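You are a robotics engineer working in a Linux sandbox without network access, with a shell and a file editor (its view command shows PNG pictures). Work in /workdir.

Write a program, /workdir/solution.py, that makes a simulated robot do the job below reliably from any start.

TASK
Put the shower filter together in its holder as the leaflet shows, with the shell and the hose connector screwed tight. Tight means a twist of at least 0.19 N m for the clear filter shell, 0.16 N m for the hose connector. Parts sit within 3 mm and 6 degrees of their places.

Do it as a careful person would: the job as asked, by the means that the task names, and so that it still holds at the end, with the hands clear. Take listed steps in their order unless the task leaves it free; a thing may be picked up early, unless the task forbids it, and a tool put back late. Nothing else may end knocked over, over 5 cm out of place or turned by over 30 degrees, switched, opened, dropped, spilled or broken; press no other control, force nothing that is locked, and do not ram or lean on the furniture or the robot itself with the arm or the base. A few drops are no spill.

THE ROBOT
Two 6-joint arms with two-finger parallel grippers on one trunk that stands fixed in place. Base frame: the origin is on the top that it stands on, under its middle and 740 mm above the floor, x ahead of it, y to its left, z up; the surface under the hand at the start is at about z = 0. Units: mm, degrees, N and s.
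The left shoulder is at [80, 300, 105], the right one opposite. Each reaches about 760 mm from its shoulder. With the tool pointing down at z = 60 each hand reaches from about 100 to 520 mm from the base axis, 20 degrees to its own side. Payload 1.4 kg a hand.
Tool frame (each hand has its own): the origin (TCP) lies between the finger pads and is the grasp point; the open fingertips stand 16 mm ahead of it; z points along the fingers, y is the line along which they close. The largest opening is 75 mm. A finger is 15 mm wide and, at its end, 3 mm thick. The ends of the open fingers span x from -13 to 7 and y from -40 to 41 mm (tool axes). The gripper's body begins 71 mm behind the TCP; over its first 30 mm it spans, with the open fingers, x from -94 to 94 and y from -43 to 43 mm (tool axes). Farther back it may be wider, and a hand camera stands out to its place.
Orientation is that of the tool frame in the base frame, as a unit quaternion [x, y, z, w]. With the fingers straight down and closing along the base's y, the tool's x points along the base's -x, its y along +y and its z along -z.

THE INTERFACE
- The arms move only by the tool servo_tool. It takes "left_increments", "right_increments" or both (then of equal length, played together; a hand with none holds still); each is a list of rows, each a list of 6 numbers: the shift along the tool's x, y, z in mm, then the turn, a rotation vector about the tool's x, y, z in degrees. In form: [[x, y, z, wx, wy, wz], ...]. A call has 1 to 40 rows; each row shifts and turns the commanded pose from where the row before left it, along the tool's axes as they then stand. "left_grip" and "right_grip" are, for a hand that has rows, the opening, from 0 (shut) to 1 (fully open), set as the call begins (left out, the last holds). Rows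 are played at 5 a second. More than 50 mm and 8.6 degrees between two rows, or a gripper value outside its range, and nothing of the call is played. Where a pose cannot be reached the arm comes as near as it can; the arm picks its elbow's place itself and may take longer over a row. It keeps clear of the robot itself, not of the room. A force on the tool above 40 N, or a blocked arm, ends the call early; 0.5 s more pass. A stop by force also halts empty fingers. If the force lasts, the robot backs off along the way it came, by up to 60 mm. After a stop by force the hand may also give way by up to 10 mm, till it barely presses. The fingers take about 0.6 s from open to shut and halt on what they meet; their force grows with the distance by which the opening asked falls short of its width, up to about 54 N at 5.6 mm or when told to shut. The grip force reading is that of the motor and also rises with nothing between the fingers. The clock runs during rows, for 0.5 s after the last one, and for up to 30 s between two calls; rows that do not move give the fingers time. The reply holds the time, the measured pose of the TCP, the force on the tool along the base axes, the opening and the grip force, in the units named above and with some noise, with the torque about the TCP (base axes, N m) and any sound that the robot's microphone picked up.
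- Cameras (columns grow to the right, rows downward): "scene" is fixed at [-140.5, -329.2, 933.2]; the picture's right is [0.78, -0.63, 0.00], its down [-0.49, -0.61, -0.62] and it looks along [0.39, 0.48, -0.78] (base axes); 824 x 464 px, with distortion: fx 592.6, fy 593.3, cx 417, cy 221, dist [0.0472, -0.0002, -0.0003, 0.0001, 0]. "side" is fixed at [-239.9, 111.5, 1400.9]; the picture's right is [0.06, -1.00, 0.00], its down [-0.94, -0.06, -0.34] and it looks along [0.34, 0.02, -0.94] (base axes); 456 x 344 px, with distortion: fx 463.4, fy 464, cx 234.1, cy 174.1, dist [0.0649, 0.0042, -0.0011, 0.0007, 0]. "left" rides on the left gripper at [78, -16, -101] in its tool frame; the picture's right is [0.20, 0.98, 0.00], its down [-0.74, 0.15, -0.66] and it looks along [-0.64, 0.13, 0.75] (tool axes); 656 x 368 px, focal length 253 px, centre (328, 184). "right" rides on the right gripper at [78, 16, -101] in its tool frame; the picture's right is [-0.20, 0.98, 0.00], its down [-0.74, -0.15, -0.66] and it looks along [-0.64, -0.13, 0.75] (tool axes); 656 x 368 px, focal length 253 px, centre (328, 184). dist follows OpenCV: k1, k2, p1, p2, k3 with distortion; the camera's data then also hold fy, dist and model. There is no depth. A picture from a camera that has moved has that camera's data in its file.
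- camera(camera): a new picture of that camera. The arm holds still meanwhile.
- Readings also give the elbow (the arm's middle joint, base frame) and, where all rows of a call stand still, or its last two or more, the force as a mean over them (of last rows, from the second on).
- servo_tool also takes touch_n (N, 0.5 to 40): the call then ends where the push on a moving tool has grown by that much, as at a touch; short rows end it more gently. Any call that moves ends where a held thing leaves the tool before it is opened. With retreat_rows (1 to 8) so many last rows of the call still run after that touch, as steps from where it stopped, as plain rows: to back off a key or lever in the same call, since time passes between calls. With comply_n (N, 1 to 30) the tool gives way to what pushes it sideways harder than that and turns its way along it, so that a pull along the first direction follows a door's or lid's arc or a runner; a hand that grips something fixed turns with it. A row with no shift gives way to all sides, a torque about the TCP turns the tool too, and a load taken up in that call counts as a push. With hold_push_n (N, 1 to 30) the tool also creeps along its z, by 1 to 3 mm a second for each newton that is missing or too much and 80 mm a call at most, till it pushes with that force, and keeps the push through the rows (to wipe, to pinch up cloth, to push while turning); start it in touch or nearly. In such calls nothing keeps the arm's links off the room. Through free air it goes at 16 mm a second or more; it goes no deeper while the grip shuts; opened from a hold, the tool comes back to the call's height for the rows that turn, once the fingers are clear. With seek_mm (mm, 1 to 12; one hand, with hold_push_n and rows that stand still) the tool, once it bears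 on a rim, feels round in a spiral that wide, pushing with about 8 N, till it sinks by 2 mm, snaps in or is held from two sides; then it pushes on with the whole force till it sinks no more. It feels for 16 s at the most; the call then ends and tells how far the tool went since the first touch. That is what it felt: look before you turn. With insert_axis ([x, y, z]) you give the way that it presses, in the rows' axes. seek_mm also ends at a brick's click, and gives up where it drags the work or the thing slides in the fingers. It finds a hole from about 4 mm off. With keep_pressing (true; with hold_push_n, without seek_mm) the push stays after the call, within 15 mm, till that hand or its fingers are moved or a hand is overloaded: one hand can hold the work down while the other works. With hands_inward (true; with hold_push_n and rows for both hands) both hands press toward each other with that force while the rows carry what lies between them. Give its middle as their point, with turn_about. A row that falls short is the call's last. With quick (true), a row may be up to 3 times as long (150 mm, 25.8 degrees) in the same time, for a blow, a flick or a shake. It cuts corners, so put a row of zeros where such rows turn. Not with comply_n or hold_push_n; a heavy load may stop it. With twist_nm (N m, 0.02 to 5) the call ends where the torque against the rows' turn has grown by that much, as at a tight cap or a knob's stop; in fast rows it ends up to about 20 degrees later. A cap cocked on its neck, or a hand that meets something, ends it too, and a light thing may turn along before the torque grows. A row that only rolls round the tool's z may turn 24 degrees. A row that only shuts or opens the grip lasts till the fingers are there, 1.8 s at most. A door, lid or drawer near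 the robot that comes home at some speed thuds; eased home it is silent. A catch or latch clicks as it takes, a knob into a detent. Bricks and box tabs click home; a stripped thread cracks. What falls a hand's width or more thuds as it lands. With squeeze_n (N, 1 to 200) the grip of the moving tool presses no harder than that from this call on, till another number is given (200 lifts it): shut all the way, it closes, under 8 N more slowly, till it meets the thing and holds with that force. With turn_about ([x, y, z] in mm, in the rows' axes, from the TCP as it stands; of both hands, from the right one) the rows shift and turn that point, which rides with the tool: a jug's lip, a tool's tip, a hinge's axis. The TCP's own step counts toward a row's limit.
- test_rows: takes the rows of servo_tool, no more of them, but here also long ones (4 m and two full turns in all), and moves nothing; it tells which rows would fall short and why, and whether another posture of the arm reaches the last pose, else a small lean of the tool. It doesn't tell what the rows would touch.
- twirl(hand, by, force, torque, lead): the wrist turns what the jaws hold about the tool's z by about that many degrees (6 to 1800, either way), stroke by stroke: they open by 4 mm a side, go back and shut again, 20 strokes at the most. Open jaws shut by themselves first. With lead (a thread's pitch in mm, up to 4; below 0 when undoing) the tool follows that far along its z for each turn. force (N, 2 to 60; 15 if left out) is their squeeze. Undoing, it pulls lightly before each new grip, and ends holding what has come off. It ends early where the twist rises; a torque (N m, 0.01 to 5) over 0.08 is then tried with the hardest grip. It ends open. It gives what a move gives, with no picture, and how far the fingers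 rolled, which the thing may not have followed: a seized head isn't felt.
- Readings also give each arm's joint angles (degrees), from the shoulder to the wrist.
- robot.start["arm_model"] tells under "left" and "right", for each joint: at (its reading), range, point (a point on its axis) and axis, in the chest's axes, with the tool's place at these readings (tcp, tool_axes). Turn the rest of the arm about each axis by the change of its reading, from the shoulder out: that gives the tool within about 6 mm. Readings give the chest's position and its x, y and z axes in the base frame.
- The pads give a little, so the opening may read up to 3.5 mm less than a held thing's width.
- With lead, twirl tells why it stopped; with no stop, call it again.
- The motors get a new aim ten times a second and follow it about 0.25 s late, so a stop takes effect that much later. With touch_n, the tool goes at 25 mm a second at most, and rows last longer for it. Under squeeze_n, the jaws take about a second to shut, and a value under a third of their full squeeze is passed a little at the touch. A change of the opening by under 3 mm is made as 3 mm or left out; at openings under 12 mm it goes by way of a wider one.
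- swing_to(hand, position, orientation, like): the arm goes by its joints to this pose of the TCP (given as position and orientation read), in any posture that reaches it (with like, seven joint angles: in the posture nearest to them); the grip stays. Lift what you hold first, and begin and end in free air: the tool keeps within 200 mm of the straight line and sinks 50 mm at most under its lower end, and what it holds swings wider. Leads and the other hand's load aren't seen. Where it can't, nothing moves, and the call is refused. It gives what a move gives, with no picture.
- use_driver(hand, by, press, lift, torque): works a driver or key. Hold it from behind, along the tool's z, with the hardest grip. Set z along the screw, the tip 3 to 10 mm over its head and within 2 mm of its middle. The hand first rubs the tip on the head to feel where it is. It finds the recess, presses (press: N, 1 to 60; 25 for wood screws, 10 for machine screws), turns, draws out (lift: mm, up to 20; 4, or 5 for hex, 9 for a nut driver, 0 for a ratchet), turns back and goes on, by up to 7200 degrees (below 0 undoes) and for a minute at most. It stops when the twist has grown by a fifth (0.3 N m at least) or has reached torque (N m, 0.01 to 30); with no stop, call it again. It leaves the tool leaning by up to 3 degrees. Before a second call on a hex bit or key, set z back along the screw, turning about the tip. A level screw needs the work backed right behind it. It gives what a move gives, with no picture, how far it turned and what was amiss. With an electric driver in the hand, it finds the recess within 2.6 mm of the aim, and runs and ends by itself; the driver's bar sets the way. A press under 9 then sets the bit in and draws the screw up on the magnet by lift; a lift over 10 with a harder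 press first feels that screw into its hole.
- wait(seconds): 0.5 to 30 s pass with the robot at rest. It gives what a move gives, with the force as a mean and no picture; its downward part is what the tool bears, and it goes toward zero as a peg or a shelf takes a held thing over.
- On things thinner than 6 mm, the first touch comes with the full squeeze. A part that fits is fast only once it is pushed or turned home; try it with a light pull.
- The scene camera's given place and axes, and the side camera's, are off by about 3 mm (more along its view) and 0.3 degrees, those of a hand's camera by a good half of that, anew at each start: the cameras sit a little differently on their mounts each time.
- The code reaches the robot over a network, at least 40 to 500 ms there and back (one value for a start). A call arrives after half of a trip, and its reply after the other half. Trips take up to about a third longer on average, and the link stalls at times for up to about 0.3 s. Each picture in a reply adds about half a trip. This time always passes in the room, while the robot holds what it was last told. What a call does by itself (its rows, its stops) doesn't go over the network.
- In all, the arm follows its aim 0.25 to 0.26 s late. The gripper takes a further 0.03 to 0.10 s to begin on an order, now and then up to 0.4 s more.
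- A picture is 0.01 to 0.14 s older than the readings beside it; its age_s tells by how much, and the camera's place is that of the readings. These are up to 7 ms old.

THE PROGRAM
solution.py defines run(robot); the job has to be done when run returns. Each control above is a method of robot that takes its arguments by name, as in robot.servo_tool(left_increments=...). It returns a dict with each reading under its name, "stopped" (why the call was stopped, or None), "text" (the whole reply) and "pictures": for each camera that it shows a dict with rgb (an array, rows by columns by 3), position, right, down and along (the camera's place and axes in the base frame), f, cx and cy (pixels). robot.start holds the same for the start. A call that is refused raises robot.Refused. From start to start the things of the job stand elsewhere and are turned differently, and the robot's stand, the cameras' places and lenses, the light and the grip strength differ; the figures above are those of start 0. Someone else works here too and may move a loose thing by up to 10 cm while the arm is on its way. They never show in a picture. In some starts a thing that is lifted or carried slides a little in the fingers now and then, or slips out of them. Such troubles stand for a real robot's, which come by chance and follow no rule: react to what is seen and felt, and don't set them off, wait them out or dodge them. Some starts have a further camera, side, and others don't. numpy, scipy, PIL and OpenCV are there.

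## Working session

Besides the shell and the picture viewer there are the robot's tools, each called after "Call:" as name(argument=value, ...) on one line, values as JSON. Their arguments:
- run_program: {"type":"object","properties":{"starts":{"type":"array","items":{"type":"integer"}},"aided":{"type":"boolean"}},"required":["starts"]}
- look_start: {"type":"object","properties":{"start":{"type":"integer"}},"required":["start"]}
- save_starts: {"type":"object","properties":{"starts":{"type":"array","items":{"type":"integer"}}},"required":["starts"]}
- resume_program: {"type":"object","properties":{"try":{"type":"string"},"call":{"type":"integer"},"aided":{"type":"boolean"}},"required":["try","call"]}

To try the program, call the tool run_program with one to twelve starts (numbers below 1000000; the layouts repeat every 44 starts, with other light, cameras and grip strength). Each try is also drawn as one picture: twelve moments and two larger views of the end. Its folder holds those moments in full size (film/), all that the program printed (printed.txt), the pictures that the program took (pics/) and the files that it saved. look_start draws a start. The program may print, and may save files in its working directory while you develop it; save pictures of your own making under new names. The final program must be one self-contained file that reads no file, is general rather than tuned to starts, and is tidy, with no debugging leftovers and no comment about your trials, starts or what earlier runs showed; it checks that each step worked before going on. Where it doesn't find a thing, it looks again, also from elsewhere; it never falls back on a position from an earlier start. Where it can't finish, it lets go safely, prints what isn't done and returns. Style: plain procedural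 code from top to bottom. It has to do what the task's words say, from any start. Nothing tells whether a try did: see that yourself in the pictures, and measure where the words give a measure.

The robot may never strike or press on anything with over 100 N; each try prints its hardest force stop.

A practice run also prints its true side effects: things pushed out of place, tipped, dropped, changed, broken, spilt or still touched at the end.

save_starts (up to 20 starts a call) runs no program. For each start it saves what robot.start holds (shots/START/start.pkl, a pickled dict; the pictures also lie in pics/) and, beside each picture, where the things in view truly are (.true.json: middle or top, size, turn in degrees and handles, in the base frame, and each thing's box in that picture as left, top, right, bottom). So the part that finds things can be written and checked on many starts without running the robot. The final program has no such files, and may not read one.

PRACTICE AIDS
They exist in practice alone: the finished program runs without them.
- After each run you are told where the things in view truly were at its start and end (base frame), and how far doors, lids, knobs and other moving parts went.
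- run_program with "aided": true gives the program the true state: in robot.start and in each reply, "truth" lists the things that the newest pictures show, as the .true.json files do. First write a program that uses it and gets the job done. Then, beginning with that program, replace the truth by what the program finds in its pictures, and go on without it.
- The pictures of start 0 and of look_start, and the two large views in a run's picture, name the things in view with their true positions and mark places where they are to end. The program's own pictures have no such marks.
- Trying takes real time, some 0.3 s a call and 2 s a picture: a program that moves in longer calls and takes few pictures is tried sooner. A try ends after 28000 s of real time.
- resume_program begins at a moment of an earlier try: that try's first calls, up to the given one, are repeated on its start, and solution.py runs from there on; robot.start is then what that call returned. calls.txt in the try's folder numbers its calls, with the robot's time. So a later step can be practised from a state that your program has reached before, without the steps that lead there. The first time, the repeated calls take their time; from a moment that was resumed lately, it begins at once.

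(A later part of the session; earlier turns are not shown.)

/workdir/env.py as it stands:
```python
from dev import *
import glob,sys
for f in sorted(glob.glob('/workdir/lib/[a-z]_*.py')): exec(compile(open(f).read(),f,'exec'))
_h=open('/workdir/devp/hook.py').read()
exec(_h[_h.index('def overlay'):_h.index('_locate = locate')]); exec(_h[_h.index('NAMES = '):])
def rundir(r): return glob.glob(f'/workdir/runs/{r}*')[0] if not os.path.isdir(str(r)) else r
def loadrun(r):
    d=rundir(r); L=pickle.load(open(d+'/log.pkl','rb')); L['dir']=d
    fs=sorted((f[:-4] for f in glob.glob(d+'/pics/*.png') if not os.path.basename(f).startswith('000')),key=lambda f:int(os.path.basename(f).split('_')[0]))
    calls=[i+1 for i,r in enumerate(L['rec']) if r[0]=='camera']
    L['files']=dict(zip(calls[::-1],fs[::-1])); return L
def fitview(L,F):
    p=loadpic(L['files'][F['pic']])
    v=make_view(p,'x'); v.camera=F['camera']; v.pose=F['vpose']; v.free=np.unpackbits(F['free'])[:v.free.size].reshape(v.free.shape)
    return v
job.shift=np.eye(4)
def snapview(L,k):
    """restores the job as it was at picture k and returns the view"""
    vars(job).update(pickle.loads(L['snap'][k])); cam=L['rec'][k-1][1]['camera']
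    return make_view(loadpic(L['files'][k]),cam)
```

```bash
cd /workdir && cat lib/f_job.py
```

```text
# ---------------------------------------------------------------- planning a grip

TILTS = np.array([15, 20, 10, 25, 30, 0, 40, 45, 50, 55, 60, 70, 80, 90, -10, -20, -30, -40, -45, -50, -60, -75])
AROUND = np.arange(0, 360, 10)
STANDOFF = 50.0


def grip_on(name, tilt):
    """The tool's pose on a part, leaning by so many degrees from the part's axis."""
    depth = PAD_MIDDLE + 3 * abs(np.sin(np.radians(tilt))) * UP
    return frame(SHAPES[name].hold * UP, turn(1, -tilt) @ DOWNWARD) @ frame(-depth)


def open_for(name):
    return min(SHAPES[name].width + 18, FULL_OPENING)


def awkwardness(hand, poses, opening, close):
    """The cost of each run of tool poses (runs by poses): near joint stops, near things, or twisted."""
    q = joints_for(hand, poses)
    room = joint_room(hand, q).min(1)
    cost = np.full(len(poses), np.inf)
    fit = (room > 2.5) & (poses[..., 2, 2].max(1) < 0.3)
    if fit.any():
        gap = clearance(hand, q[fit], opening, close=close).min(1)
        cost[fit] = (1.5 * np.maximum(10 - room[fit], 0) + 0.5 * np.maximum(16 - gap, 0) ** 2 + np.where(gap < 4.5, np.inf, 0)
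                     + 0.4 * np.maximum(q[fit, -1, 1] - 35, 0) + 0.08 * np.abs(q[fit, -1, 4]) + 0.04 * np.abs(q[fit, -1, 5]))
    return cost


def on_holder(pose):
    return norm(pose[:2, 3] - job.things["holder"][:2, 3]) < 25 and pose[2, 3] > 35


def best_grasp(hand, name, rests, grip):
    """The cheapest tool pose with this grip on a part at any of these resting poses, and its cost."""
    poses = (rests[:, None] @ spin(AROUND) @ grip).reshape(-1, 4, 4)
    poses = poses[np.abs(poses[:, 2, 1]) < 0.3]
    runs = np.stack([poses @ frame([0, 0, -STANDOFF]), rise(20.0) @ poses, poses], 1)
    close = [name, "table"] + (["holder"] + job.seated if on_holder(rests[0]) else [])
    costs = awkwardness(hand, runs, open_for(name), close) + 150 * np.abs(poses[:, 2, 1])
    return poses[costs.argmin()], costs.min()


def best_seating(hand, name, grip):
    """The cheapest tool pose with this grip on a part at its seat, and its cost. A screwed part needs room to turn."""
    part = SHAPES[name]
    poses = job.things["holder"] @ rise(part.seat) @ spin(AROUND) @ grip
    runs = rise(np.linspace(part.gates[0][0] - part.seat + 18, 0, 3)) @ poses[:, None]
    if name in SCREWED:
        turned = [np.roll(rise(part.thread) @ poses, steps, 0) for steps in (2, 4, 6, 8)]
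        runs = np.concatenate([np.stack(turned, 1), runs], 1)
    costs = awkwardness(hand, runs, open_for(name), ["holder"] + job.seated)
    return poses[costs.argmin()], costs.min()


def seating_cost(hand, name, tilt):
    leaning = 0.4 * abs(tilt - 15) + (25 if tilt < 0 else 0) + 6 * max(abs(tilt) - 40, 0)
    return best_seating(hand, name, grip_on(name, tilt))[1] + leaning


def free_spots(name):
    """Free places on the table from which a hand can well take a standing part to its seat, with their costs."""
    places = np.array([(x, y, 0.0) for x in range(150, 451, 50) for y in range(-450, 451, 50)])
    room = np.min([distance_to(other, pose, places + 10 * UP) - (40 if other == "holder" else 0)
                   for other, pose in job.things.items() if other != name], 0)
    costs = np.full(len(places), np.inf)
    for hand in job.hands:
        seating, tilt = min((seating_cost(hand, name, tilt), tilt) for tilt in TILTS[:7])
        for i in np.flatnonzero((room > 70) & (np.abs(norm(places - foot(hand), axis=1) - 350) < 90)):
            costs[i] = min(costs[i], seating + best_grasp(hand, name, frame(places[i:i + 1]), grip_on(name, tilt))[1])
    costs += 0.5 * np.maximum(140 - room, 0) + 0.02 * norm(places - job.things["holder"][:3, 3], axis=1)
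    return [(places[i], costs[i]) for i in np.argsort(costs) if np.isfinite(costs[i])]


def best_parking(hand, name, grip, spots):
    """Where a part in this grip is best put down: standing, or else lying with its top toward the arm."""
    best, least = None, np.inf
    spots = [spot for spot in spots if 230 < norm(spot[0] - foot(hand)) < 500][:10]
    for angle, penalty in ((None, 0), (0, 100), (45, 110), (-45, 110), (90, 130), (-90, 130)):
        for place, cost in spots:
            if cost + penalty < least:
                rest = resting(name, angle is not None)[:1]
                rest = spin(np.degrees(np.arctan2(*(foot(hand) - place)[1::-1])) + (angle or 0)) @ rest
                pose, more = best_grasp(hand, name, frame(place) @ rest, grip)
                if cost + penalty + more < least:
                    best, least = pose, cost + penalty + more
    return best, least


def plan_grip(name, direct=True):
    """How best to take a part: straight to its seat, or first to a spot on the table from where that is easier."""
    rests = job.things[name][None]
    if name in ("core", "sleeve") and not upright(rests[0]):
        rests = np.stack([rests[0], rests[0] @ frame(SHAPES[name].height * UP, DOWNWARD)])
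    grasps = [(hand, tilt, *best_grasp(hand, name, rests, grip_on(name, tilt))) for hand in job.hands for tilt in TILTS]
    grasps = [(hand, tilt, pose, cost + sum(10 + 30 * (abs(tilt - then) < 12) for missed, then in job.misses[name] if missed == hand))
              for hand, tilt, pose, cost in grasps if np.isfinite(cost)]
    grasps.sort(key=lambda grasp: grasp[3])
    plan = SimpleNamespace(cost=np.inf)
    for hand, tilt, pose, cost in grasps:
        if direct and cost < plan.cost and (cost := cost + seating_cost(hand, name, tilt)) < plan.cost:
            plan = SimpleNamespace(cost=cost, hand=hand, tilt=tilt, pose=pose, direct=True)
    if plan.cost > 60:
        spots = free_spots(name)
        for hand, tilt, pose, cost in grasps:
            cost += 25 + 0.1 * abs(tilt - 15)
            if cost < plan.cost and (cost := cost + best_parking(hand, name, grip_on(name, tilt), spots)[1]) < plan.cost:
                plan = SimpleNamespace(cost=cost, hand=hand, tilt=tilt, pose=pose, direct=False)
    return plan


# ---------------------------------------------------------------- taking a part and putting it down

def load_pose(hand):
    return true_tool(hand) @ job.arms[hand].load[1]


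def see_load(view):
    """Measures how the part sits in the fingers."""
    arm = job.arms[view.camera]
    name, held = arm.load
    if arm.opening < SHAPES[name].width - 6:
        raise Trouble("the %s has slipped out of the fingers" % name)
    tool = view.pose @ inv(arm.mount @ nudge(arm.errors[3]))
    pivot = tool @ frame(PAD_MIDDLE)
    for angles, reach, spread in (((-10, 0, 10), 14, [3, 1.5, 2, 0.7, 3, 0.01]), (range(-40, 41, 8), 30, [10, 2, 10, 1, 20, 0.01])):
        trials = [pivot @ frame(axes=turn(1, angle)) @ inv(pivot) @ tool @ held for angle in angles]
        fit = locate(view, name, tool @ held, spread, reach, trials)
        if fit.support > 0.17:
            break
    if fit.support < 0.1:
        raise Trouble("the %s cannot be made out in the fingers" % name)
    arm.load = name, inv(tool) @ fit.pose


def take(name, plan):
    """Picks a part up."""
    hand, part, arm = plan.hand, SHAPES[name], job.arms[plan.hand]
    job.things[name] = plan.pose @ inv(grip_on(name, plan.tilt))
    park(other_hand(hand))
    travel(hand, joints_for(hand, plan.pose @ frame([0, 0, -STANDOFF])), open_for(name), within=2.0)
    for back in (STANDOFF - 8, 0.0):
        before = job.things[name]
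        if not on_holder(before) and not see_part(look(hand), name, 20 if back else 6) and back:
            raise Trouble("the %s is no longer where it was" % name)
        if norm(middle_of(name, job.things[name]) - middle_of(name, before)) > 14:
            raise Trouble("the %s has moved" % name)
        pose = job.things[name] @ grip_on(name, plan.tilt)
        if back:
            glide(hand, pose @ frame([0, 0, -back]), within=2.0)
            glide(hand, pose, step=7.0)
    settle(hand, joints_for(hand, pose), 0.8)
    width = set_grip(hand, 0, part.squeeze, rows=7)
    if not part.width - 5 < width < part.width + 3:
        job.misses[name].append((hand, plan.tilt))
        set_grip(hand, open_for(name))
        withdraw(hand)
        raise Trouble("the fingers missed the " + name)
    held = inv(true_tool(hand)) @ job.things.pop(name)
    held[1, 3] -= (held @ rise(part.hold))[1, 3]
    arm.load = name, held
    glide(hand, rise(20.0) @ true_tool(hand))
    see_load(look(hand))


def withdraw(hand):
    """Backs the open hand off what it stands round."""
    tool = true_tool(hand)
    ways = [tool @ frame([0, 0, -back]) for back in (40, 20)] + [rise(30.0) @ tool, rise(12.0) @ tool @ frame([0, 0, -12])]
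    q = joints_for(hand, np.array(ways))
    merit = np.minimum(clearance(hand, q, job.arms[hand].opening), 8) + np.where(joint_room(hand, q) > 1, 0, -np.inf)
    if np.isfinite(merit.max()):
        glide(hand, ways[merit.argmax()])


def let_go(hand):
    name, pose = job.arms[hand].load[0], load_pose(hand)
    job.arms[hand].load = None
    job.things.setdefault(name, pose)
    set_grip(hand, SHAPES[name].width + (8 if name == "strainer" else 16), rows=5)
    withdraw(hand)


def put_down(hand):
    """Puts the load on a free spot of the table."""
    name = job.arms[hand].load[0]
    pose, cost = best_parking(hand, name, inv(job.arms[hand].load[1]), free_spots(name))
    if not np.isfinite(cost):
        raise Trouble("there is no free spot for the " + name)
    rest = pose @ job.arms[hand].load[1]
    travel(hand, joints_for(hand, rise(20.0) @ pose))
    see_load(look(hand))
    pose = rest @ inv(job.arms[hand].load[1])
    glide(hand, rise(8.0) @ pose, step=5.0)
    dip(hand, rest[2, 3] - 7)
    job.things[name] = frame([*load_pose(hand)[:2, 3], rest[2, 3]], rest[:3, :3])
    let_go(hand)


# ---------------------------------------------------------------- seating a part

def heading_of(pose):
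    return np.degrees(np.arctan2(-pose[0, 1], pose[1, 1]))


def tool_for(hand, place):
    """The tool's pose that holds the load upright with its foot at this place, turned as it is now."""
    return frame(place, turn(2, heading_of(load_pose(hand)))) @ inv(job.arms[hand].load[1])


def seat_of(name):
    return job.things["holder"] @ rise(SHAPES[name].seat)


def see_seated(view, name, up=1.2):
    """The fit of a part that is to sit in the holder."""
    return locate(view, name, seat_of(name), [1.2, 1.2, up, 0.3, 0.3, 0.01], 6)


def line_up(hand, height, onto, within, offset):
    """Brings the load's foot just over the top of what it goes onto."""
    arm, shift = job.arms[hand], np.zeros(3)
    for attempt in range(5):
        view = look(hand)
        sight_holder(view)
        see_load(view)
        top = job.things["holder"][:3, 3] + height * UP
        if onto != "holder":
            fit = see_seated(view, onto)
            if fit.support > 0.2 and fit.points > 20:
                shift = (apply(fit.pose, SHAPES[onto].height * UP[None])[0] - top) * [1, 1, 0]
            elif fit.support < 0.08 and fit.points > 35 and not attempt:
                raise Trouble("the %s is not in its place" % onto)
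        sweep = slopes_at(hand, arm.load[1][:3, 3])[:, 1]
        place = top + shift + offset + 4 * sweep / sweep[2]
        off = load_pose(hand)[:3, 3] - place
        leaning = load_pose(hand)[2, 2] < np.cos(np.radians(1.8))
        print("   off", off.round(2), "tilt", np.degrees(load_pose(hand)[:2, 2]).round(1))
        if norm(off[:2]) < within and abs(off[2]) < 2.5 and not leaning:
            break
        if off[2] > 5 or leaning:
            glide(hand, tool_for(hand, place + 2 * UP), step=6.0)
        trim(hand, arm.load[1][:3, 3], place, 0.75 * within)
        print("   trimmed", (load_pose(hand)[:3, 3] - place).round(2))


def dip(hand, height):
    """Lowers or lifts the load's foot by the shoulder alone, which keeps it on its line. Returns the height reached."""
    fall = (height - load_pose(hand)[2, 3]) / slopes_at(hand, job.arms[hand].load[1][:3, 3])[2, 1]
    go(hand, true_joints(hand) + np.outer(np.linspace(0, fall, 7)[1:], np.eye(6)[1]), free=False)
    print("   dip", load_pose(hand)[:3, 3].round(1), height, job.reply.get(hand + "_mean force"))
    return load_pose(hand)[2, 3]


def lower(hand, height, step):
    """Lowers the load in steps along the holder's axis, till it is at that height or rests on something."""
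    start, place = load_pose(hand)[:3, 3], job.things["holder"][:3, 3] + height * UP
    for goal in np.linspace(start, place, int(max(start[2] - height, 0) / step) + 2)[1:]:
        glide(hand, tool_for(hand, goal), step=4.0, free=False)
        print("   low", (load_pose(hand)[:3, 3] - goal).round(1), round(goal[2], 1), job.reply.get(hand + "_mean force"))
        if load_pose(hand)[2, 3] - goal[2] > 9:
            break


def pass_gate(hand, height, onto, within):
    """Sets the load into or over what stands at that height; where it catches, tries again a little to the side."""
    name, part = job.arms[hand].load[0], SHAPES[job.arms[hand].load[0]]
    for offset in np.vstack([np.zeros((2, 3)), 1.3 * CIRCLE[[0, 12, 6, 18]]]):
        line_up(hand, height, onto, within, offset)
        reached = dip(hand, height - 8)
        if name in SCREWED and height == part.gates[-1][0]:
            if start_thread(hand):
                return
        elif height - part.seat < 8 or reached < height - 4 or dip(hand, height - 12) < height - 4:
            return
        dip(hand, height + 8)
    raise Trouble("the %s does not go onto the %s" % (name, onto))


def seat(hand):
    """Brings the load to its place in the holder and lets go of it."""
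    arm = job.arms[hand]
    name, part = arm.load[0], SHAPES[arm.load[0]]
    pose, cost = best_seating(hand, name, inv(arm.load[1]))
    if not np.isfinite(cost):
        raise Trouble("the hand cannot reach the holder with the " + name)
    travel(hand, joints_for(hand, rise(part.gates[0][0] - part.seat + 18) @ pose))
    for number, (height, onto, within) in enumerate(part.gates):
        if number:
            lower(hand, height + 6, 25.0)
        pass_gate(hand, height, onto, within)
    if name not in SCREWED:
        lower(hand, part.seat - 5, 12.0)
    job.things[name] = job.things["holder"] @ rise(part.seat + (part.thread if name in SCREWED else 0))
    job.seated.append(name)
    let_go(hand)


def coloured(view, name, pose):
    """How much a picture has a part's look where its upper half is at this pose."""
    if not hasattr(view, "like"):
        sort_colours(view)
    top = hulls(name)[-1]
    top[:, 2] = np.maximum(top[:, 2], SHAPES[name].height / 2)
    mask = paint(view, np.zeros_like(view.free), [top], pose) * view.free
    return (view.like[name] * mask).sum() / max(mask.sum(), 1)


def review_stack(view):
    """Checks which parts of the open stack are in their places. One that is not counts as loose again."""
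    sight_holder(view)
    for name in PARTS[2::-1]:
        if name in job.things and name not in job.seated:
            continue
        fit = see_seated(view, name, 4.0)
        print("   review", name, round(fit.support, 2), round(coloured(view, name, fit.pose), 2), fit.pose[2, 3] - SHAPES[name].seat)
        if fit.support > 0.25 and fit.pose[2, 3] < SHAPES[name].seat + 3 and coloured(view, name, fit.pose) > 0.5:
            job.seated = PARTS[:PARTS.index(name) + 1]
            job.things.update({part: seat_of(part) for part in job.seated})
            return
        if name in job.seated:
            job.seated.remove(name)
            trials = seat_of(name) @ rise(np.arange(0, SHAPES[name].gates[0][0] - SHAPES[name].seat + 5, 8.0))
            fit = max((locate(view, name, trial, [5, 5, 5, 6, 6, 0.01], 12) for trial in trials), key=lambda fit: fit.support)
            job.things[name] = fit.pose
            if fit.support > 0.25 and coloured(view, name, fit.pose) > 0.5:
                return
            del job.things[name]


def view_stack(hand):
    """A picture of what stands in the holder."""
    q = viewpoint(hand, job.things["holder"][:3, 3] + 70 * UP, 190)
    if q is None:
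        raise Trouble("there is no view of the holder")
    park(other_hand(hand))
    travel(hand, q, FULL_OPENING)
    return look(hand)


# ---------------------------------------------------------------- screwing

def swing(hand, axis, grip, first, last, sink=(0.0, 0.0), step=6.0, **options):
    """Turns the tool round an upright axis from one angle to another."""
    count = int(abs(last - first) / step) + 2
    path = joints_for(hand, axis @ rise(-np.linspace(*sink, count)) @ spin(np.linspace(first, last, count)) @ grip)[1:]
    if joint_room(hand, path).min() < -2:
        raise Trouble("the arm does not reach round the holder")
    return follow(hand, path, **options)


def start_thread(hand):
    """Turns the load onto its thread and tries it with a light pull. Returns whether it holds."""
    grip, pose = inv(job.arms[hand].load[1]), load_pose(hand)
    axis, angle = frame(pose[:3, 3]), heading_of(pose)
    swing(hand, axis, grip, angle, angle - 80, (4.0, 5.0), free=False)
    height = load_pose(hand)[2, 3]
    print("   started", load_pose(hand)[:3, 3].round(1), job.reply[hand + "_ft_torque"])
    if dip(hand, height + 11) < height + 4:
        return True
    swing(hand, rise(11.0) @ axis, grip, angle - 80, angle)
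    return False


def plan_strokes(name):
    """The hand, grip, starting angle and span that suit best for screwing a part."""
    plans = []
    for hand in job.hands:
        for tilt in TILTS[:7]:
            poses = job.things["holder"] @ rise(SHAPES[name].seat) @ spin(-AROUND) @ grip_on(name, tilt)
            runs = np.stack([rise(SHAPES[name].thread) @ poses, poses], 1)
            free = awkwardness(hand, runs, open_for(name), ["holder"] + job.seated) < 70
            steps = np.array([np.append(np.roll(free, -i), False).argmin() - 1 for i in range(len(free))])
            span = min(10 * steps.max(), 150)
            plans.append((span - 2 * abs(tilt - 10), hand, tilt, -AROUND[steps.argmax()] - (10 * steps.max() - span) / 2, span))
    _, hand, tilt, start, span = max(plans)
    if span < 30:
        raise Trouble("no hand has room to turn the " + name)
    return hand, grip_on(name, tilt), start, span


def tighten(hand, name, grip, start):
    """Turns a part on in small steps with the hardest grip. Returns whether it came tight."""
    for angle in start - np.arange(0, 27, 1.0):
        swing(hand, job.things[name], grip, angle, angle - 1.0, free=False, rest=2)
        print("   tight", angle - start, job.reply[hand + "_ft_torque"], job.reply[hand + "_finger_force"], round(heading_of(inv(job.things[name]) @ true_tool(hand) @ inv(grip)) - start, 1) % 360 - 360)
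        if job.reply[hand + "_ft_torque"][2] > SHAPES[name].tight:
            return True
    return False


def screw(name):
    """Screws a part down stroke by stroke, till it is tight."""
    part = SHAPES[name]
    hand, grip, start, span = plan_strokes(name)
    park(other_hand(hand))
    pose = job.things[name] @ spin(start) @ grip
    above = joints_for(hand, np.array([rise(lift) @ pose @ frame([0, 0, -back]) for lift, back in ((25, 20), (0, 40), (0, 20), (0, 0))]))
    travel(hand, above[(joint_room(hand, above) > 1).argmax()], open_for(name), within=2.0)
    sight_holder(look(hand))
    glide(hand, job.things[name] @ spin(start) @ grip)
    resists, done = False, False
    for _ in range(int(1.8 * 360 * part.thread / part.pitch / span) + 4):
        settle(hand, joints_for(hand, job.things[name] @ spin(start) @ grip), 1.5)
        if abs(set_grip(hand, 0, 200 if resists else part.running, rows=6) - part.width + 1) > 4:
            break
        if resists:
            done = resists = tighten(hand, name, grip, start)
        else:
            resists = bool(swing(hand, job.things[name], grip, start, start - span, (0.0, 1.0), 5.0, free=False, twist_nm=0.15))
            resists |= job.reply[hand + "_ft_torque"][2] > 0.22
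        turned = (start - heading_of(inv(job.things[name]) @ true_tool(hand) @ inv(grip)) + 90) % 360 - 90
        print("  stroke", round(turned), resists, job.arms[hand].opening, job.reply[hand + "_finger_force"], job.reply[hand + "_ft_torque"], job.things[name][2, 3], (inv(job.things[name]) @ true_tool(hand) @ inv(grip))[:3, 3])
        job.things[name] = job.things["holder"] @ rise(max(job.things[name][2, 3] - part.pitch * turned / 360, part.seat))
        set_grip(hand, open_for(name), rows=4)
        if done:
            break
        swing(hand, job.things[name], grip, start - turned, start, step=8.0)
    set_grip(hand, open_for(name), rows=2)
    withdraw(hand)
    view = view_stack(hand)
    sight_holder(view)
    fit = locate(view, name, job.things[name], [1.5, 1.5, 6, 1, 1, 0.01], 14)
    if done and fit.support > 0.1 and fit.pose[2, 3] < part.seat + 3:
        job.things[name] = job.things["holder"] @ rise(part.seat)
        job.tight.append(name)
    elif fit.support < 0.1:
        job.seated.remove(name)
        del job.things[name]


# ---------------------------------------------------------------- the job

PATIENCE = 6


def fetch(name, direct=True):
    """Finds a part, takes it and either seats it or puts it where it is easier to take."""
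    if name in job.things and not on_holder(job.things[name]):
        plan = plan_grip(name, direct)
        job.last_seen[name] = job.things[name][:3, 3]
        inspect(name, plan.hand if np.isfinite(plan.cost) else nearer_hand(job.things[name][:3, 3]))
    if name not in job.things:
        find(name)
    plan = plan_grip(name, direct)
    if not np.isfinite(plan.cost):
        raise Trouble("no hand can take the " + name)
    print(" plan", name, plan.hand, plan.tilt, plan.direct, round(plan.cost), "upright" if upright(job.things[name]) else "lying")
    take(name, plan)
    if not plan.direct:
        put_down(plan.hand)
        return
    seat(plan.hand)
    if name not in SCREWED:
        review_stack(view_stack(plan.hand))


def crowded_parts():
    """The parts that would be hard to take once the parts before them stand in the holder."""
    loose, crowded = job.things, []
    for number, name in enumerate(PARTS):
        job.things = {other: pose for other, pose in loose.items() if other not in PARTS[:number]}
        job.seated = []
        now = plan_grip(name).cost
        job.seated = PARTS[:number]
        job.things.update({other: loose["holder"] @ rise(SHAPES[other].seat) for other in job.seated})
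        if not plan_grip(name).cost < now + 45:
            crowded.append(name)
    job.things, job.seated = loose, []
    return crowded


def recover():
    """After a step that failed: frees the hands, and looks at what stands in the holder."""
    for hand, arm in job.arms.items():
        if arm.load:
            name = arm.load[0]
            job.last_seen[name] = load_pose(hand)[:3, 3]
            if arm.opening < SHAPES[name].width - 6:
                arm.load = None
                continue
            if on_holder(load_pose(hand)):
                glide(hand, tool_for(hand, job.things["holder"][:3, 3] + (SHAPES[name].gates[0][0] + 18) * UP), step=5.0)
            put_down(hand)
    if "shell" not in job.seated:
        review_stack(view_stack(job.hands[0]))


def attempt(step, *arguments):
    """Runs a step. Returns whether it went through."""
    try:
        step(*arguments)
        return True
    except (Trouble, job.robot.Refused) as trouble:
        print("Trouble:", trouble)
        job.troubles.append(str(trouble))
        return False


def make_room():
    survey()
    for name in crowded_parts():
        if not attempt(fetch, name, False):
            attempt(recover)


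def assemble():
    for _ in range(30):
        loose = [name for name in PARTS if name not in job.seated]
        slack = [name for name in SCREWED if name in job.seated and name not in job.tight]
        if not loose and not slack or job.troubles and job.troubles.count(job.troubles[-1]) >= PATIENCE:
            break
        if not (attempt(screw, slack[0]) if slack else attempt(fetch, loose[0])):
            attempt(recover)


def prepare(robot):
    job.robot, job.things, job.last_seen, job.seated, job.tight = robot, {}, {}, [], []
    job.cameras = [camera for camera in robot.start["pictures"] if camera not in SIDE]
    job.misses, job.troubles = {name: [] for name in PARTS}, []
    job.unknowns, job.shift, job.arms, job.hands = np.zeros(51), np.eye(4), {}, list(SIDE)
    for hand in SIDE:
        pose = read_pose(robot.start, hand)
        q = joints_for(hand, pose)
        job.arms[hand] = SimpleNamespace(q=q, aim=q, heading=np.zeros(6), drag=USUAL_DRAG.copy(), load=None,
                                         opening=robot.start[hand + "_grip_width"], errors=USUAL_ERRORS.copy(),
                                         mount=inv(pose) @ picture_pose(robot.start["pictures"][hand]), sightings=[], barred=[])


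def run(robot):
    prepare(robot)
    if attempt(make_room):
        assemble()
    for hand in SIDE:
        if job.arms[hand].load and not attempt(put_down, hand):
            attempt(let_go, hand)
        attempt(park, hand)
    undone = ["the %s is not in place" % name for name in PARTS if name not in job.seated]
    undone += ["the %s is not tight" % name for name in SCREWED if name in job.seated and name not in job.tight]
    print("Not done: " + "; ".join(undone) if undone else "The filter is together and screwed tight.")
```

```bash
cd /workdir && grep -v "^ *[0-9.]*   fit " runs/019_start7/log.txt | cut -c1-200 | head -110
```

```text
   8.5   detect leaflet pic 4 ['scene', 'side', 'scene', 'side'] 2.34 (array([498.,  54.,   0.]), array([0., 0., 1.])) []
   8.5   detect holder pic 4 ['scene', 'side', 'scene', 'side'] 2.42 (array([204.,  90.,  30.]), array([0., 0., 1.])) []
   8.5   detect strainer pic 4 ['scene', 'side', 'scene', 'side'] 2.99 (array([309.,  62.,  14.]), array([0., 0., 1.])) [([308.0, 63.0, 14.0], 0)]
   8.5   detect sleeve pic 4 ['scene', 'side', 'scene', 'side'] 1.59 (array([ 197., -111.,   37.]), array([0., 0., 1.])) [([196.0, -110.0, 38.0], 0)]
   8.5   detect core pic 4 ['scene', 'side', 'scene', 'side'] 1.48 (array([239., -58.,  38.]), array([0., 0., 1.])) [([240.0, -56.0, 38.0], 0)]
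   8.5   detect shell pic 4 ['scene', 'side', 'scene', 'side'] 2.97 (array([293., 229.,  30.]), array([0., 1., 0.])) [([293.0, 228.0, 29.0], 90)]
   8.5   detect connector pic 4 ['scene', 'side', 'scene', 'side'] 2.57 (array([133., -26.,  18.]), array([0., 0., 1.])) [([134.0, -25.0, 18.0], 0)]
   8.5   >> learn_arm ['left'] call 4
  32.2   >> learn_arm ['right'] call 12
  59.5   >> inspect ['shell', 'left'] call 21
  72.3    see_part strainer 0.33
  72.3    see_part core 0.0
  72.3    see_part sleeve 0.0
  72.3    see_part connector 0.0
  72.3   detect shell pic 24 ['left'] 0.54 (array([274., 236.,  30.]), array([0.1, 1. , 0. ])) [([293.0, 228.0, 29.0], 90)]
  72.3    guess [1.08 0.76 0.16] [276. 238.  29.] [ 0.1  1.  -0. ]
  72.3    guess [0.27 0.24 0.04] [273. 255.  51.] [ 0. -0.  1.]
  72.3    guess [1.08 0.76 0.16] [276. 238.  29.] [ 0.1  1.  -0. ]
  72.3    guess [0.76 0.76 0.17] [276. 227.  30.] [-0. -1.  0.]
  72.3   >> inspect ['strainer', 'left'] call 24
  78.0    see_part core 0.64
  78.0    see_part sleeve 0.07
  78.0    see_part connector -0.0
  78.0   detect strainer pic 26 ['left'] 0.66 (array([300.,  72.,  14.]), array([0., 0., 1.])) [([308.0, 63.0, 14.0], 0)]
  78.0    guess [1.5  1.45 0.51] [301.  71.  11.] [-0. -0.  1.]
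  78.0    guess [1.5  1.45 0.52] [301.  71.  12.] [-0. -0.  1.]
  78.0    guess [0.7  0.7  0.21] [299.  83.  12.] [ 0.8  0.1 -0.5]
  78.0    guess [0.41 0.41 0.11] [292.  73.  14.] [-0.8 -0.2 -0.5]
  78.0   >> inspect ['connector', 'right'] call 26
  90.6    see_part strainer 0.17
  90.6    see_part core 0.81
  90.6    see_part sleeve 0.3
  90.6   detect connector pic 29 ['right'] 0.63 (array([128., -22.,  18.]), array([0., 0., 1.])) [([134.0, -25.0, 18.0], 0)]
  90.6    guess [1.37 1.32 0.48] [127. -23.  19.] [0. 0. 1.]
  90.6    guess [1.41 1.36 0.51] [127. -23.  19.] [0. 0. 1.]
  90.6    guess [0.51 0.51 0.09] [136. -26.  14.] [ 0.9 -0.5  0. ]
  90.6    guess [0.48 0.48 0.11] [121. -17.  14.] [-0.8  0.5  0. ]
  90.6   >> inspect ['core', 'right'] call 29
  94.9    see_part strainer 0.23
  94.9    see_part sleeve 0.2
  94.9    see_part connector 0.5
  94.9   detect core pic 31 ['right'] 0.73 (array([231., -52.,  38.]), array([0., 0., 1.])) [([240.0, -56.0, 38.0], 0)]
  94.9    guess [1.72 1.67 0.61] [232. -53.  37.] [-0. -0.  1.]
  94.9    guess [1.68 1.63 0.6 ] [232. -53.  37.] [-0. -0.  1.]
  94.9    guess [0.85 0.85 0.21] [256. -49.  13.] [ 1.   0.2 -0. ]
  94.9    guess [0.76 0.76 0.17] [255. -49.  13.] [-1.  -0.2 -0. ]
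  94.9   >> inspect ['sleeve', 'right'] call 31
  98.9    see_part strainer 0.85
  98.9    see_part core 0.56
  98.9    see_part connector 0.55
  98.9   detect sleeve pic 33 ['right'] 0.60 (array([ 191., -107.,   37.]), array([0., 0., 1.])) [([196.0, -110.0, 38.0], 0)]
  98.9    guess [1.18 1.13 0.36] [ 191. -108.   36.] [-0. -0.  1.]
  98.9    guess [1.18 1.13 0.37] [ 191. -109.   37.] [0. 0. 1.]
  98.9    guess [0.57 0.57 0.11] [202. -90.  20.] [ 0.5  0.9 -0. ]
  98.9    guess [0.51 0.51 0.11] [200. -95.  20.] [-0.6 -0.8 -0. ]
  98.9   STATE 33 ('strainer',)
  98.9   >> inspect ['strainer', 'left'] call 33
 112.4    see_part core 0.7
 112.4    see_part sleeve 0.03
 112.4    see_part connector -0.0
 112.4   detect strainer pic 36 ['left'] 0.65 (array([300.,  71.,  14.]), array([0., 0., 1.])) [([308.0, 63.0, 14.0], 0)]
 112.4    guess [1.52 1.47 0.54] [300.  70.  11.] [-0. -0.  1.]
 112.4    guess [1.51 1.46 0.53] [300.  71.  11.] [ 0. -0.  1.]
 112.4    guess [0.66 0.66 0.17] [291.  67.  12.] [ 0.2 -0.8 -0.5]
 112.4    guess [0.44 0.44 0.12] [295.  78.  13.] [-0.2  0.8 -0.5]
 112.4  plan strainer left 0 True 33 upright
 112.4   >> take ['strainer'] call 36
 120.2    see_part strainer 0.7
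 124.3    see_part strainer 0.49
 145.4   STATE 56 ('left',)
 145.4   >> seat ['left'] call 56
 149.6    off [ 0.4  -0.97 16.81] tilt [-0.   0.2]
 157.6    trimmed [-0.35 -0.12  0.2 ]
 157.6    off [-0.25  0.18  0.44] tilt [ 0.1 -0.6]
 160.3    dip [192.7  95.3  52.5] 52.0 [-0.31, 0.05, 0.18]
 161.8    low [-0.7  1.6  4. ] 45.0 [0.47, -1.91, 2.44]
 161.8   >> let_go ['left'] call 65
 167.2   >> review_stack [] call 69
 167.2    review strainer 0.52 1.0 -2.3859191771531343
 167.2   STATE 69 ('core',)
 167.2   >> inspect ['core', 'left'] call 69
 170.2    see_part sleeve 0.34
 170.2    see_part connector 0.0
 170.2   detect core pic 71 ['left'] 0.60 (array([233., -51.,  38.]), array([0., 0., 1.])) [([240.0, -56.0, 38.0], 0)]
 170.2    guess [1.63 1.58 0.64] [233. -54.  34.] [-0.  0.  1.]
 170.2    guess [1.62 1.57 0.65] [233. -54.  35.] [-0.  0.  1.]
 170.2    guess [0.7  0.7  0.12] [247. -71.  13.] [-0.6  0.8  0. ]
 170.2    guess [0.67 0.67 0.15] [240. -68.  13.] [ 0.4 -0.9  0. ]
 170.2  plan core left 15 True 1 upright
 170.2   >> take ['core'] call 71
 176.7    see_part core 0.72
 182.3    see_part core 0.76
 194.1   STATE 86 ('left',)
 194.1   >> seat ['left'] call 86
 198.7    off [ 0.1  -2.9  16.55] tilt [-0.6  0.5]
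 208.7    trimmed [-0.25 -0.15  0.83]
 208.7    off [-0.39  0.11  0.58] tilt [-0.  -0.2]
 211.3    dip [189.4  94.4  75.1] 70.0 [-1.2, 1.99, 6.33]
 213.7    dip [190.8  94.3  64.5] 66.0 [-0.41, 0.96, -1.04]
 215.5    low [ 0.8 -0.4  1.9] 57.3 [0.86, -1.82, 0.27]
 217.3    low [-1.   0.5  2.1] 50.0 [-0.91, 0.57, 6.03]
 217.3   >> let_go ['left'] call 98
 222.7   >> review_stack [] call 102
 222.7    review core 0.65 0.94 -2.724948008389447
 222.7   STATE 102 ('sleeve',)
 222.7   >> inspect ['sleeve', 'left'] call 102
 226.2    see_part connector 0.0
 226.2   detect sleeve pic 104 ['left'] 0.62 (array([ 189., -109.,   38.]), array([0., 0., 1.])) [([196.0, -110.0, 38.0], 0)]
 226.2    guess [1.13 1.08 0.3 ] [ 190. -109.   36.] [-0.  0.  1.]
 226.2    guess [1.2  1.15 0.35] [ 189. -108.   37.] [ 0. -0.  1.]
```

```bash
cd /workdir && cat runs/019_start13/log.txt | cut -c1-200 | tail -60; cat devp/hook.py devp/wrap.py; cat pv.py cv.py
```

```text
 318.2    off [0.45 0.18 2.21] tilt [-0. -0.]
 322.0    dip [288.3  39.8  55.5] 52.0 [-0.83, 0.89, 0.53]
 324.0    low [ 0.9 -0.6  4.8] 50.0 [1.07, -1.65, 0.86]
 324.0   >> let_go ['left'] call 124
 330.9   >> review_stack [] call 128
 330.9   fit 123 pic 128 left sight_holder holder sup 0.44 203 [-0.1  0.   1.1  0.   0.1 -0.1] at [289.1  39.7   1.1]
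 330.9   fit 124 pic 128 left see_seated sleeve sup 0.49 91 [ 1.   0.4 -1.9  0.1  0.1  0. ] at [290.4  39.9  53.1]
 330.9    review sleeve 0.49 0.81 -1.9281894788893013
 330.9   STATE 128 ('shell',)
 330.9   >> inspect ['shell', 'left'] call 128
 335.6   fit 125 pic 130 left fit_on_table connector sup 0.51 142 [ 0.7 -1.   0.7  0.   0.   0. ] at [ 198.5 -162.6    1.4]
 335.6   fit 126 pic 130 left fit_on_table connector sup 0.51 142 [-2.6 -3.1  0.8  0.   0.   0. ] at [ 198.4 -162.4    1.4]
 335.6    see_part connector 0.82
 335.6   detect shell pic 130 ['left'] 0.74 (array([147.,  35.,  30.]), array([0.7, 0.7, 0. ])) [([159.0, 37.0, 29.0], 90)]
 335.6   fit 127 pic 130 left fit_on_table shell sup 0.34 137 [-0.4  0.8  0.9  0.4  0.2  0. ] at [107.2   5.3  29.8]
 335.6    guess [1.6  1.2  0.34] [147.  37.  30.] [ 0.8  0.6 -0. ]
 335.6   fit 128 pic 130 left fit_on_table shell sup 0.07 130 [-1.3  3.2 -1.2  0.  -0.  -0. ] at [134.4  63.6  -1.2]
 335.6    guess [0.49 0.38 0.07] [134.  64.  49.] [-0. -0.  1.]
 335.6   fit 129 pic 130 left fit_on_table shell sup 0.34 137 [-0.2  7.3  1.5  6.1  0.2 -0. ] at [107.3   5.2  29.8]
 335.6    guess [1.61 1.21 0.34] [147.  37.  30.] [ 0.8  0.6 -0. ]
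 335.6   fit 130 pic 130 left fit_on_table shell sup 0.28 112 [ 3.5  3.5  3.8  4.7  0.1 -0. ] at [177.   61.9  26.1]
 335.6    guess [1.26 1.15 0.28] [139.  29.  26.] [-0.8 -0.6 -0. ]
 335.6  plan shell left -60 False 64 lying
 335.6   >> take ['shell'] call 130
 343.1   fit 131 pic 132 left fit_on_table shell sup 0.09 167 [-2.4  4.4  9.  -0.  -0.1  0. ] at [ 66.7 -13.   27.3]
 343.1   fit 132 pic 132 left fit_on_table shell sup 0.29 168 [ 0.3 -2.9 -1.4 -0.1  0.2  0. ] at [104.3   6.6  30.1]
 343.1    see_part shell -0.1
 343.1 Trouble: the shell is no longer where it was
 343.1   >> recover [] call 132
 348.0   >> review_stack [] call 134
 348.0   fit 133 pic 134 left sight_holder holder sup 0.37 220 [ 1.9  2.   1.4 -0.2  0.2  0.3] at [291.3  41.5   1.4]
 348.0   fit 134 pic 134 left see_seated sleeve sup 0.42 90 [ 2.2  1.4 -2.4 -0.1  0.2 -0. ] at [292.4  40.3  52.6]
 348.0    review sleeve 0.42 0.73 -2.3899597103253996
 348.0   STATE 134 ('shell',)
 348.0   >> inspect ['shell', 'left'] call 134
 352.9   fit 135 pic 136 left fit_on_table connector sup 0.43 146 [-0.1 -0.1  1.2  0.1  0.1  0. ] at [ 194.7 -160.8    2.5]
 352.9   fit 136 pic 136 left fit_on_table connector sup 0.43 146 [-3.8  1.7  1.1  0.1  0.1 -0. ] at [ 194.6 -160.9    2.5]
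 352.9    see_part connector 0.75
 352.9   detect shell pic 136 ['left'] 0.44 (array([140.,  37.,  30.]), array([0.9, 0.5, 0. ])) [([159.0, 37.0, 29.0], 90)]
 352.9   fit 137 pic 136 left fit_on_table shell sup 0.25 173 [ 1.3  0.4 -0.6 -0.7  0.2  0. ] at [105.2   7.2  31.1]
 352.9    guess [1.19 0.77 0.25] [145.  38.  31.] [ 0.8  0.6 -0. ]
 352.9   fit 138 pic 136 left fit_on_table shell sup 0.08 168 [-0.3  0.2  0.8  0.1 -0.  -0. ] at [152.   44.3   0.8]
 352.9    guess [0.48 0.39 0.08] [152.  44.  51.] [-0. -0.  1.]
 352.9   fit 139 pic 136 left fit_on_table shell sup 0.16 173 [ 1.1 -4.6  5.1 -5.7 -0.1 -0. ] at [102.5   9.9  28.5]
 352.9    guess [1.1  0.7  0.16] [144.  39.  29.] [0.8 0.6 0. ]
 352.9   fit 140 pic 136 left fit_on_table shell sup 0.21 125 [-0.9 -2.9 -1.  -6.8 -0.1 -0. ] at [176.1  60.9  30.5]
 352.9    guess [0.85 0.73 0.21] [136.  31.  31.] [-0.8 -0.6  0. ]
 352.9  plan shell left -60 False 54 lying
 352.9   >> take ['shell'] call 136
 359.7   fit 141 pic 139 left fit_on_table shell sup 0.09 167 [-2.3  5.3  7.1  1.4 -0.1 -0. ] at [ 56.2 -20.2  28.8]
 359.7   fit 142 pic 139 left fit_on_table shell sup 0.30 168 [-0.6  0.8 -1.1  0.6  0.1  0. ] at [104.8   5.8  30.5]
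 359.7    see_part shell -0.11
 359.7 Trouble: the shell is no longer where it was
 359.7   >> recover [] call 139
 364.7   >> review_stack [] call 141
 364.7   fit 143 pic 141 left sight_holder holder sup 0.40 225 [ 0.3  1.1  1.7 -0.2  0.2  0.1] at [290.4  40.    1.7]
 364.7   fit 144 pic 141 left see_seated sleeve sup 0.44 90 [ 1.2  0.6 -2.7  0.   0.1  0. ] at [291.7  39.4  52.3]
 364.7    review sleeve 0.44 0.74 -2.6810236761444557
 373.0 Not done: the shell is not in place; the connector is not in place
 373.0   errors {'left': array([-1.2,  0.5,  0.5,  2.4,  1.8, -2.2]), 'right': array([-0.8,  0.9,  0.1,  3.6, -0. ,  1.2])} [290.51  38.78  -0.  ] [-16.6   -0.51   0.  ]
import pickle, time, sys, os, traceback
np.set_printoptions(precision=2, suppress=True, linewidth=200)
LOG = open('log.txt', 'w')
_print = print
def print(*a):
    _print('%6.1f' % (job.reply['time'] if hasattr(job, 'reply') else 0), *a, file=LOG); LOG.flush()
    if a and isinstance(a[0], str) and not a[0].startswith(' '): _print(*a)
SNAP = {}; REC = []; FITS = []; NPIC = [0]
class Wrap:
    def __init__(s, r): s.r = r; s.start = r.start; s.Refused = r.Refused
    def __getattr__(s, k):
        def f(**kw):
            out = getattr(s.r, k)(**kw)
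            REC.append((k, kw, {a: b for a, b in out.items() if a != 'pictures'}))
            if k == 'camera':
                NPIC[0] = len(REC)
                SNAP[len(REC)] = pickle.dumps({a: b for a, b in vars(job).items() if a not in ('robot', 'reply')})
                for t in out.get('truth', []): TRUTH[t['name']] = t
            if out.get('stopped') or 'out of reach' in out.get('text', '') or 'ound' in out.get('text', '') or 'hear' in out.get('text', ''): print('  REPLY', len(REC), out.get('stopped'), [l for l in out['text'].split('\n') if not l.startswith(('left_', 'right_', 'chest', 'time'))])
            return out
        return f
TRUTH = {}
def overlay(view, name, poses, others, size=330):
    uvs = [traced(view, name, p, others)[1] for p in poses]
    al = np.vstack(uvs + [pixels(view, apply(inv(view.pose) @ poses[-1], np.zeros((1, 3)))).clip(0, 300)][:0 if len(uvs[-1]) else 1])
    h, w = view.free.shape
    if not len(al): al = np.array([[0, 0], [w, h]])
    lo = np.maximum(al.min(0) - 12, 0).astype(int); hi = np.minimum(al.max(0) + 12, [w, h]).astype(int)
    sc = size / max(hi - lo)
    im = cv2.resize(np.ascontiguousarray(view.rgb[lo[1]:hi[1], lo[0]:hi[0], ::-1]), None, fx=sc, fy=sc, interpolation=cv2.INTER_CUBIC)
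    for k, uv in enumerate(uvs):
        for p in (uv - lo + .5) * sc - .5: cv2.circle(im, (int(round(p[0])), int(round(p[1]))), 1, (0, 0, 255) if k == len(uvs) - 1 else (0, 255, 0), -1)
    return im
_locate = locate
def locate(view, name, expected, spread, reach, trials=None, others=None):
    fit = _locate(view, name, expected, spread, reach, trials, others)
    oth = dict(in_view() if others is None else others)
    FITS.append(dict(pic=NPIC[0], name=name, camera=view.camera, vpose=view.pose, free=np.packbits(view.free), expected=expected, spread=spread, reach=reach, trials=trials, others=oth, pose=fit.pose, support=fit.support, caller=sys._getframe(1).f_code.co_name))
    print('  fit', len(FITS) - 1, 'pic', NPIC[0], view.camera, FITS[-1]['caller'], name, 'sup %.2f' % fit.support, fit.points, nudge_of(inv(expected) @ fit.pose).round(1), 'at', fit.pose[:3, 3].round(1))
    return fit
def dump():
    pickle.dump(dict(rec=REC, fits=FITS), open('log.pkl', 'wb'))
NAMES = {'filter strainer': 'strainer', 'carbon core': 'core', 'pleated sleeve': 'sleeve', 'clear filter shell': 'shell', 'hose connector': 'connector'}
def truepose(t):
    if t['name'] == 'leaflet': return frame([*t['centre'][:2], 0], turn(2, t['yaw'] + 90))
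    if t['tilt'] < 5: return frame([*t['centre'][:2], 0])
    R = turn(2, t['yaw'] + 180) @ turn(1, 90)
    return frame(np.array(t['centre']) - R[:, 2] * SHAPES[NAMES[t['name']]].height / 2, R)
_run = run
_detect = detect
def detect(name, views):
    p, sc = _detect(name, views)
    print('  detect', name, 'pic', NPIC[0], [v.camera for v in views], '%.2f' % sc, None if p is None else (middle_of(name, p).round(), p[:3, 2].round(1)), [(t['centre'], t['tilt']) for n, t in TRUTH.items() if NAMES.get(n, n) == name])
    return p, sc
def _traced(f):
    def g(*a, **k):
        print('  >>', f.__name__, [x for x in a if isinstance(x, (str, bool))], 'call', len(REC))
        return f(*a, **k)
    return g
for _n in 'take put_down seat screw recover find inspect review_stack learn_arm let_go'.split(): globals()[_n] = _traced(globals()[_n])
def run(robot):
    w = Wrap(robot)
    try: _run(w)
    except Exception: print(traceback.format_exc()[-1200:])
    print('  errors', {h: a.errors[0].round(1) for h, a in job.arms.items()}, job.things.get('holder', np.eye(4))[:3, 3], job.shift[:3, 3])
    pickle.dump(dict(snap=SNAP, rec=REC, fits=FITS, start={k: v for k, v in robot.start.items() if k != 'pictures'}), open('log.pkl', 'wb'))
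PATIENCE = 2
def save_state():
    os.makedirs('state', exist_ok=True)
    pickle.dump({k: v for k, v in vars(job).items() if k not in ('robot', 'reply')}, open('state/%d.pkl' % (len(REC) + BASE), 'wb'))
BASE = 0
def _saving(f):
    def g(*a, **k):
        save_state(); print('  STATE', len(REC) + BASE, a)
        return f(*a, **k)
    return g
_assemble = assemble
_recover = recover
def recover():
    _recover()
    if len(job.troubles) > 6: job.troubles += ['x'] * PATIENCE
fetch = _saving(fetch); screw = _saving(screw); seat = _saving(seat)
def resume(robot, rundir, call, then):
    global BASE
    BASE = call
    vars(job).update(pickle.load(open('/workdir/runs/%s/state/%d.pkl' % (rundir, call), 'rb')))
    job.robot = Wrap(robot); job.reply = dict(robot.start); job.reply.setdefault('time', 0)
    try: then()
    except Exception: print(traceback.format_exc()[-1200:])
    pickle.dump(dict(snap=SNAP, rec=REC, fits=FITS), open('log.pkl', 'wb'))
from env import *
ims=[];lab=[]
for a in sys.argv[1:]:
    r,ks=a.split(':'); L=loadrun('runs/'+r)
    for k in ks.split(','):
        im=cv2.imread(L['files'][int(k)]+'.png'); ims.append(cv2.resize(im,(656,368))); lab.append(f'{r} {k}')
mont(ims,'v/a.png',2,labels=lab)
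from env import *
name=sys.argv[1]; rows=[]
for a in sys.argv[2:]:
    r,ks=a.split(':'); L=loadrun('runs/'+r)
    for k in map(int,ks.split(',')):
        v=snapview(L,k); sort_colours(v)
        F=[F for F in L['fits'] if F['pic']==k and F['name']==name]
        P=max(F,key=lambda F:F['support'])['pose'] if F else job.things[name]
        uv=pixels(v,apply(inv(v.pose)@P,np.vstack(hulls(name)))); c=uv.mean(0).astype(int); h=int(np.ptp(uv,axis=0).max()*.7)
        def crop(im): return cv2.resize(cv2.getRectSubPix(np.ascontiguousarray(im),(2*h,2*h),(float(c[0]),float(c[1]))),(250,250),interpolation=cv2.INTER_CUBIC)
        cm=lambda a:crop(cv2.applyColorMap((255*np.clip(a,0,1)).astype(np.uint8),cv2.COLORMAP_JET))
        im=crop(v.rgb[...,::-1]); o=im.copy()
        for p in (traced(v,name,P,{})[1]-c+h)*125/h: cv2.circle(o,(int(p[0]),int(p[1])),1,(0,0,255),-1)
        rows.append(np.vstack([im,o,cm(v.like[name]),cm(v.rough/.4)]))
cv2.imwrite('v/a.png',np.hstack(rows))
```

```bash
cd /workdir && grep -v "^ *[0-9.]*   fit " runs/019_start7/log.txt | cut -c1-200 | sed -n 110,165p; python3 pv.py 019_start13:130,132,136,139
```

```text
 226.2    guess [1.2  1.15 0.35] [ 189. -108.   37.] [ 0. -0.  1.]
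 226.2    guess [0.52 0.52 0.09] [ 196. -121.   20.] [-0.5  0.9 -0. ]
 226.2    guess [0.47 0.47 0.1 ] [ 198. -119.   20.] [ 0.6 -0.8 -0. ]
 226.2  plan sleeve left 15 True 0 upright
 226.2   >> take ['sleeve'] call 104
 230.2    see_part sleeve 0.66
 234.3    see_part sleeve -0.85
 241.6 Trouble: the fingers missed the sleeve
 241.6   >> recover [] call 114
 244.9   >> review_stack [] call 116
 244.9    review core 0.61 0.92 -2.88414101483162
 244.9   STATE 116 ('sleeve',)
 244.9   >> inspect ['sleeve', 'left'] call 116
 248.4    see_part connector 0.0
 248.4   detect sleeve pic 118 ['left'] 0.66 (array([ 198., -232.,   20.]), array([-0.2,  1. ,  0. ])) [([195.0, -205.0, 38.0], 0)]
 248.4    guess [-0.51 -0.56  0.04] [ 182. -140.   38.] [ 0. -0.  1.]
 248.4    guess [1.2  1.15 0.35] [ 191. -204.   37.] [-0.  0.  1.]
 248.4    guess [0.84 0.84 0.16] [ 201. -230.   20.] [-0.4  0.9 -0. ]
 248.4    guess [0.93 0.93 0.24] [ 202. -232.   21.] [ 0.4 -0.9  0. ]
 253.8    see_part connector -0.0
 253.8   detect sleeve pic 120 ['left'] 0.56 (array([ 190., -204.,   38.]), array([0., 0., 1.])) [([195.0, -205.0, 38.0], 0)]
 253.8    guess [1.2  1.15 0.38] [ 190. -205.   36.] [-0. -0.  1.]
 253.8    guess [1.2  1.15 0.38] [ 190. -205.   36.] [-0. -0.  1.]
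 253.8    guess [0.5  0.5  0.07] [ 191. -219.   19.] [-0.2  1.  -0. ]
 253.8    guess [0.53 0.53 0.1 ] [ 191. -218.   18.] [ 0.2 -1.  -0. ]
 253.8  plan sleeve left 30 True 18 upright
 253.8   >> take ['sleeve'] call 120
 262.4    see_part sleeve 0.65
 266.5    see_part sleeve 0.41
 286.9   STATE 139 ('left',)
 286.9   >> seat ['left'] call 139
 293.1    off [ 1.15 -4.41 22.43] tilt [-1.8  2.4]
 309.1    trimmed [0.08 0.48 1.09]
 309.1    off [-0.72  2.46  1.57] tilt [-0.  -0.3]
 315.5    trimmed [-0.28 -0.1  -0.57]
 315.5    off [ 0.26 -0.02 -0.4 ] tilt [-0.7  1.1]
 318.3    dip [191.6  92.  120. ] 122.0 [-0.54, 0.93, -0.72]
 320.4    low [ 0.5 -1.   2.3] 102.0 [1.16, -0.72, 0.92]
 322.8    low [1.1 0.3 0.5] 84.0 [-0.16, -1.03, 0.77]
 325.0    low [-0.6 -0.7 -0.4] 66.0 [0.96, -0.33, 0.82]
 325.0    off [-0.41 -0.43  0.74] tilt [ 0.5 -0.8]
 327.7    dip [190.7  92.9  54.5] 52.0 [-0.74, 1.08, 2.34]
 329.3    low [ 1.6 -0.4  3.8] 50.0 [0.15, -1.43, 1.28]
 329.3   >> let_go ['left'] call 161
 335.1   >> review_stack [] call 165
 335.1    review sleeve 0.39 0.78 -1.5186798745538965
 335.1   STATE 165 ('shell',)
 335.1   >> inspect ['shell', 'left'] call 165
 339.1    see_part connector 0.0
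 339.1   detect shell pic 167 ['left'] 0.71 (array([279., 235.,  30.]), array([0.1, 1. , 0. ])) [([293.0, 228.0, 29.0], 90)]
 339.1    guess [1.55 1.26 0.33] [280. 235.  27.] [ 0.  1. -0.]
 339.1    guess [0.39 0.32 0.06] [252. 241.  50.] [ 0. -0.  1.]
 339.1    guess [1.54 1.25 0.32] [280. 235.  27.] [ 0.  1. -0.]
 339.1    guess [1.1  1.06 0.23] [279. 223.  27.] [-0.1 -1.  -0. ]
 339.1  plan shell left 40 True 44 lying
 339.1   >> take ['shell'] call 167
```

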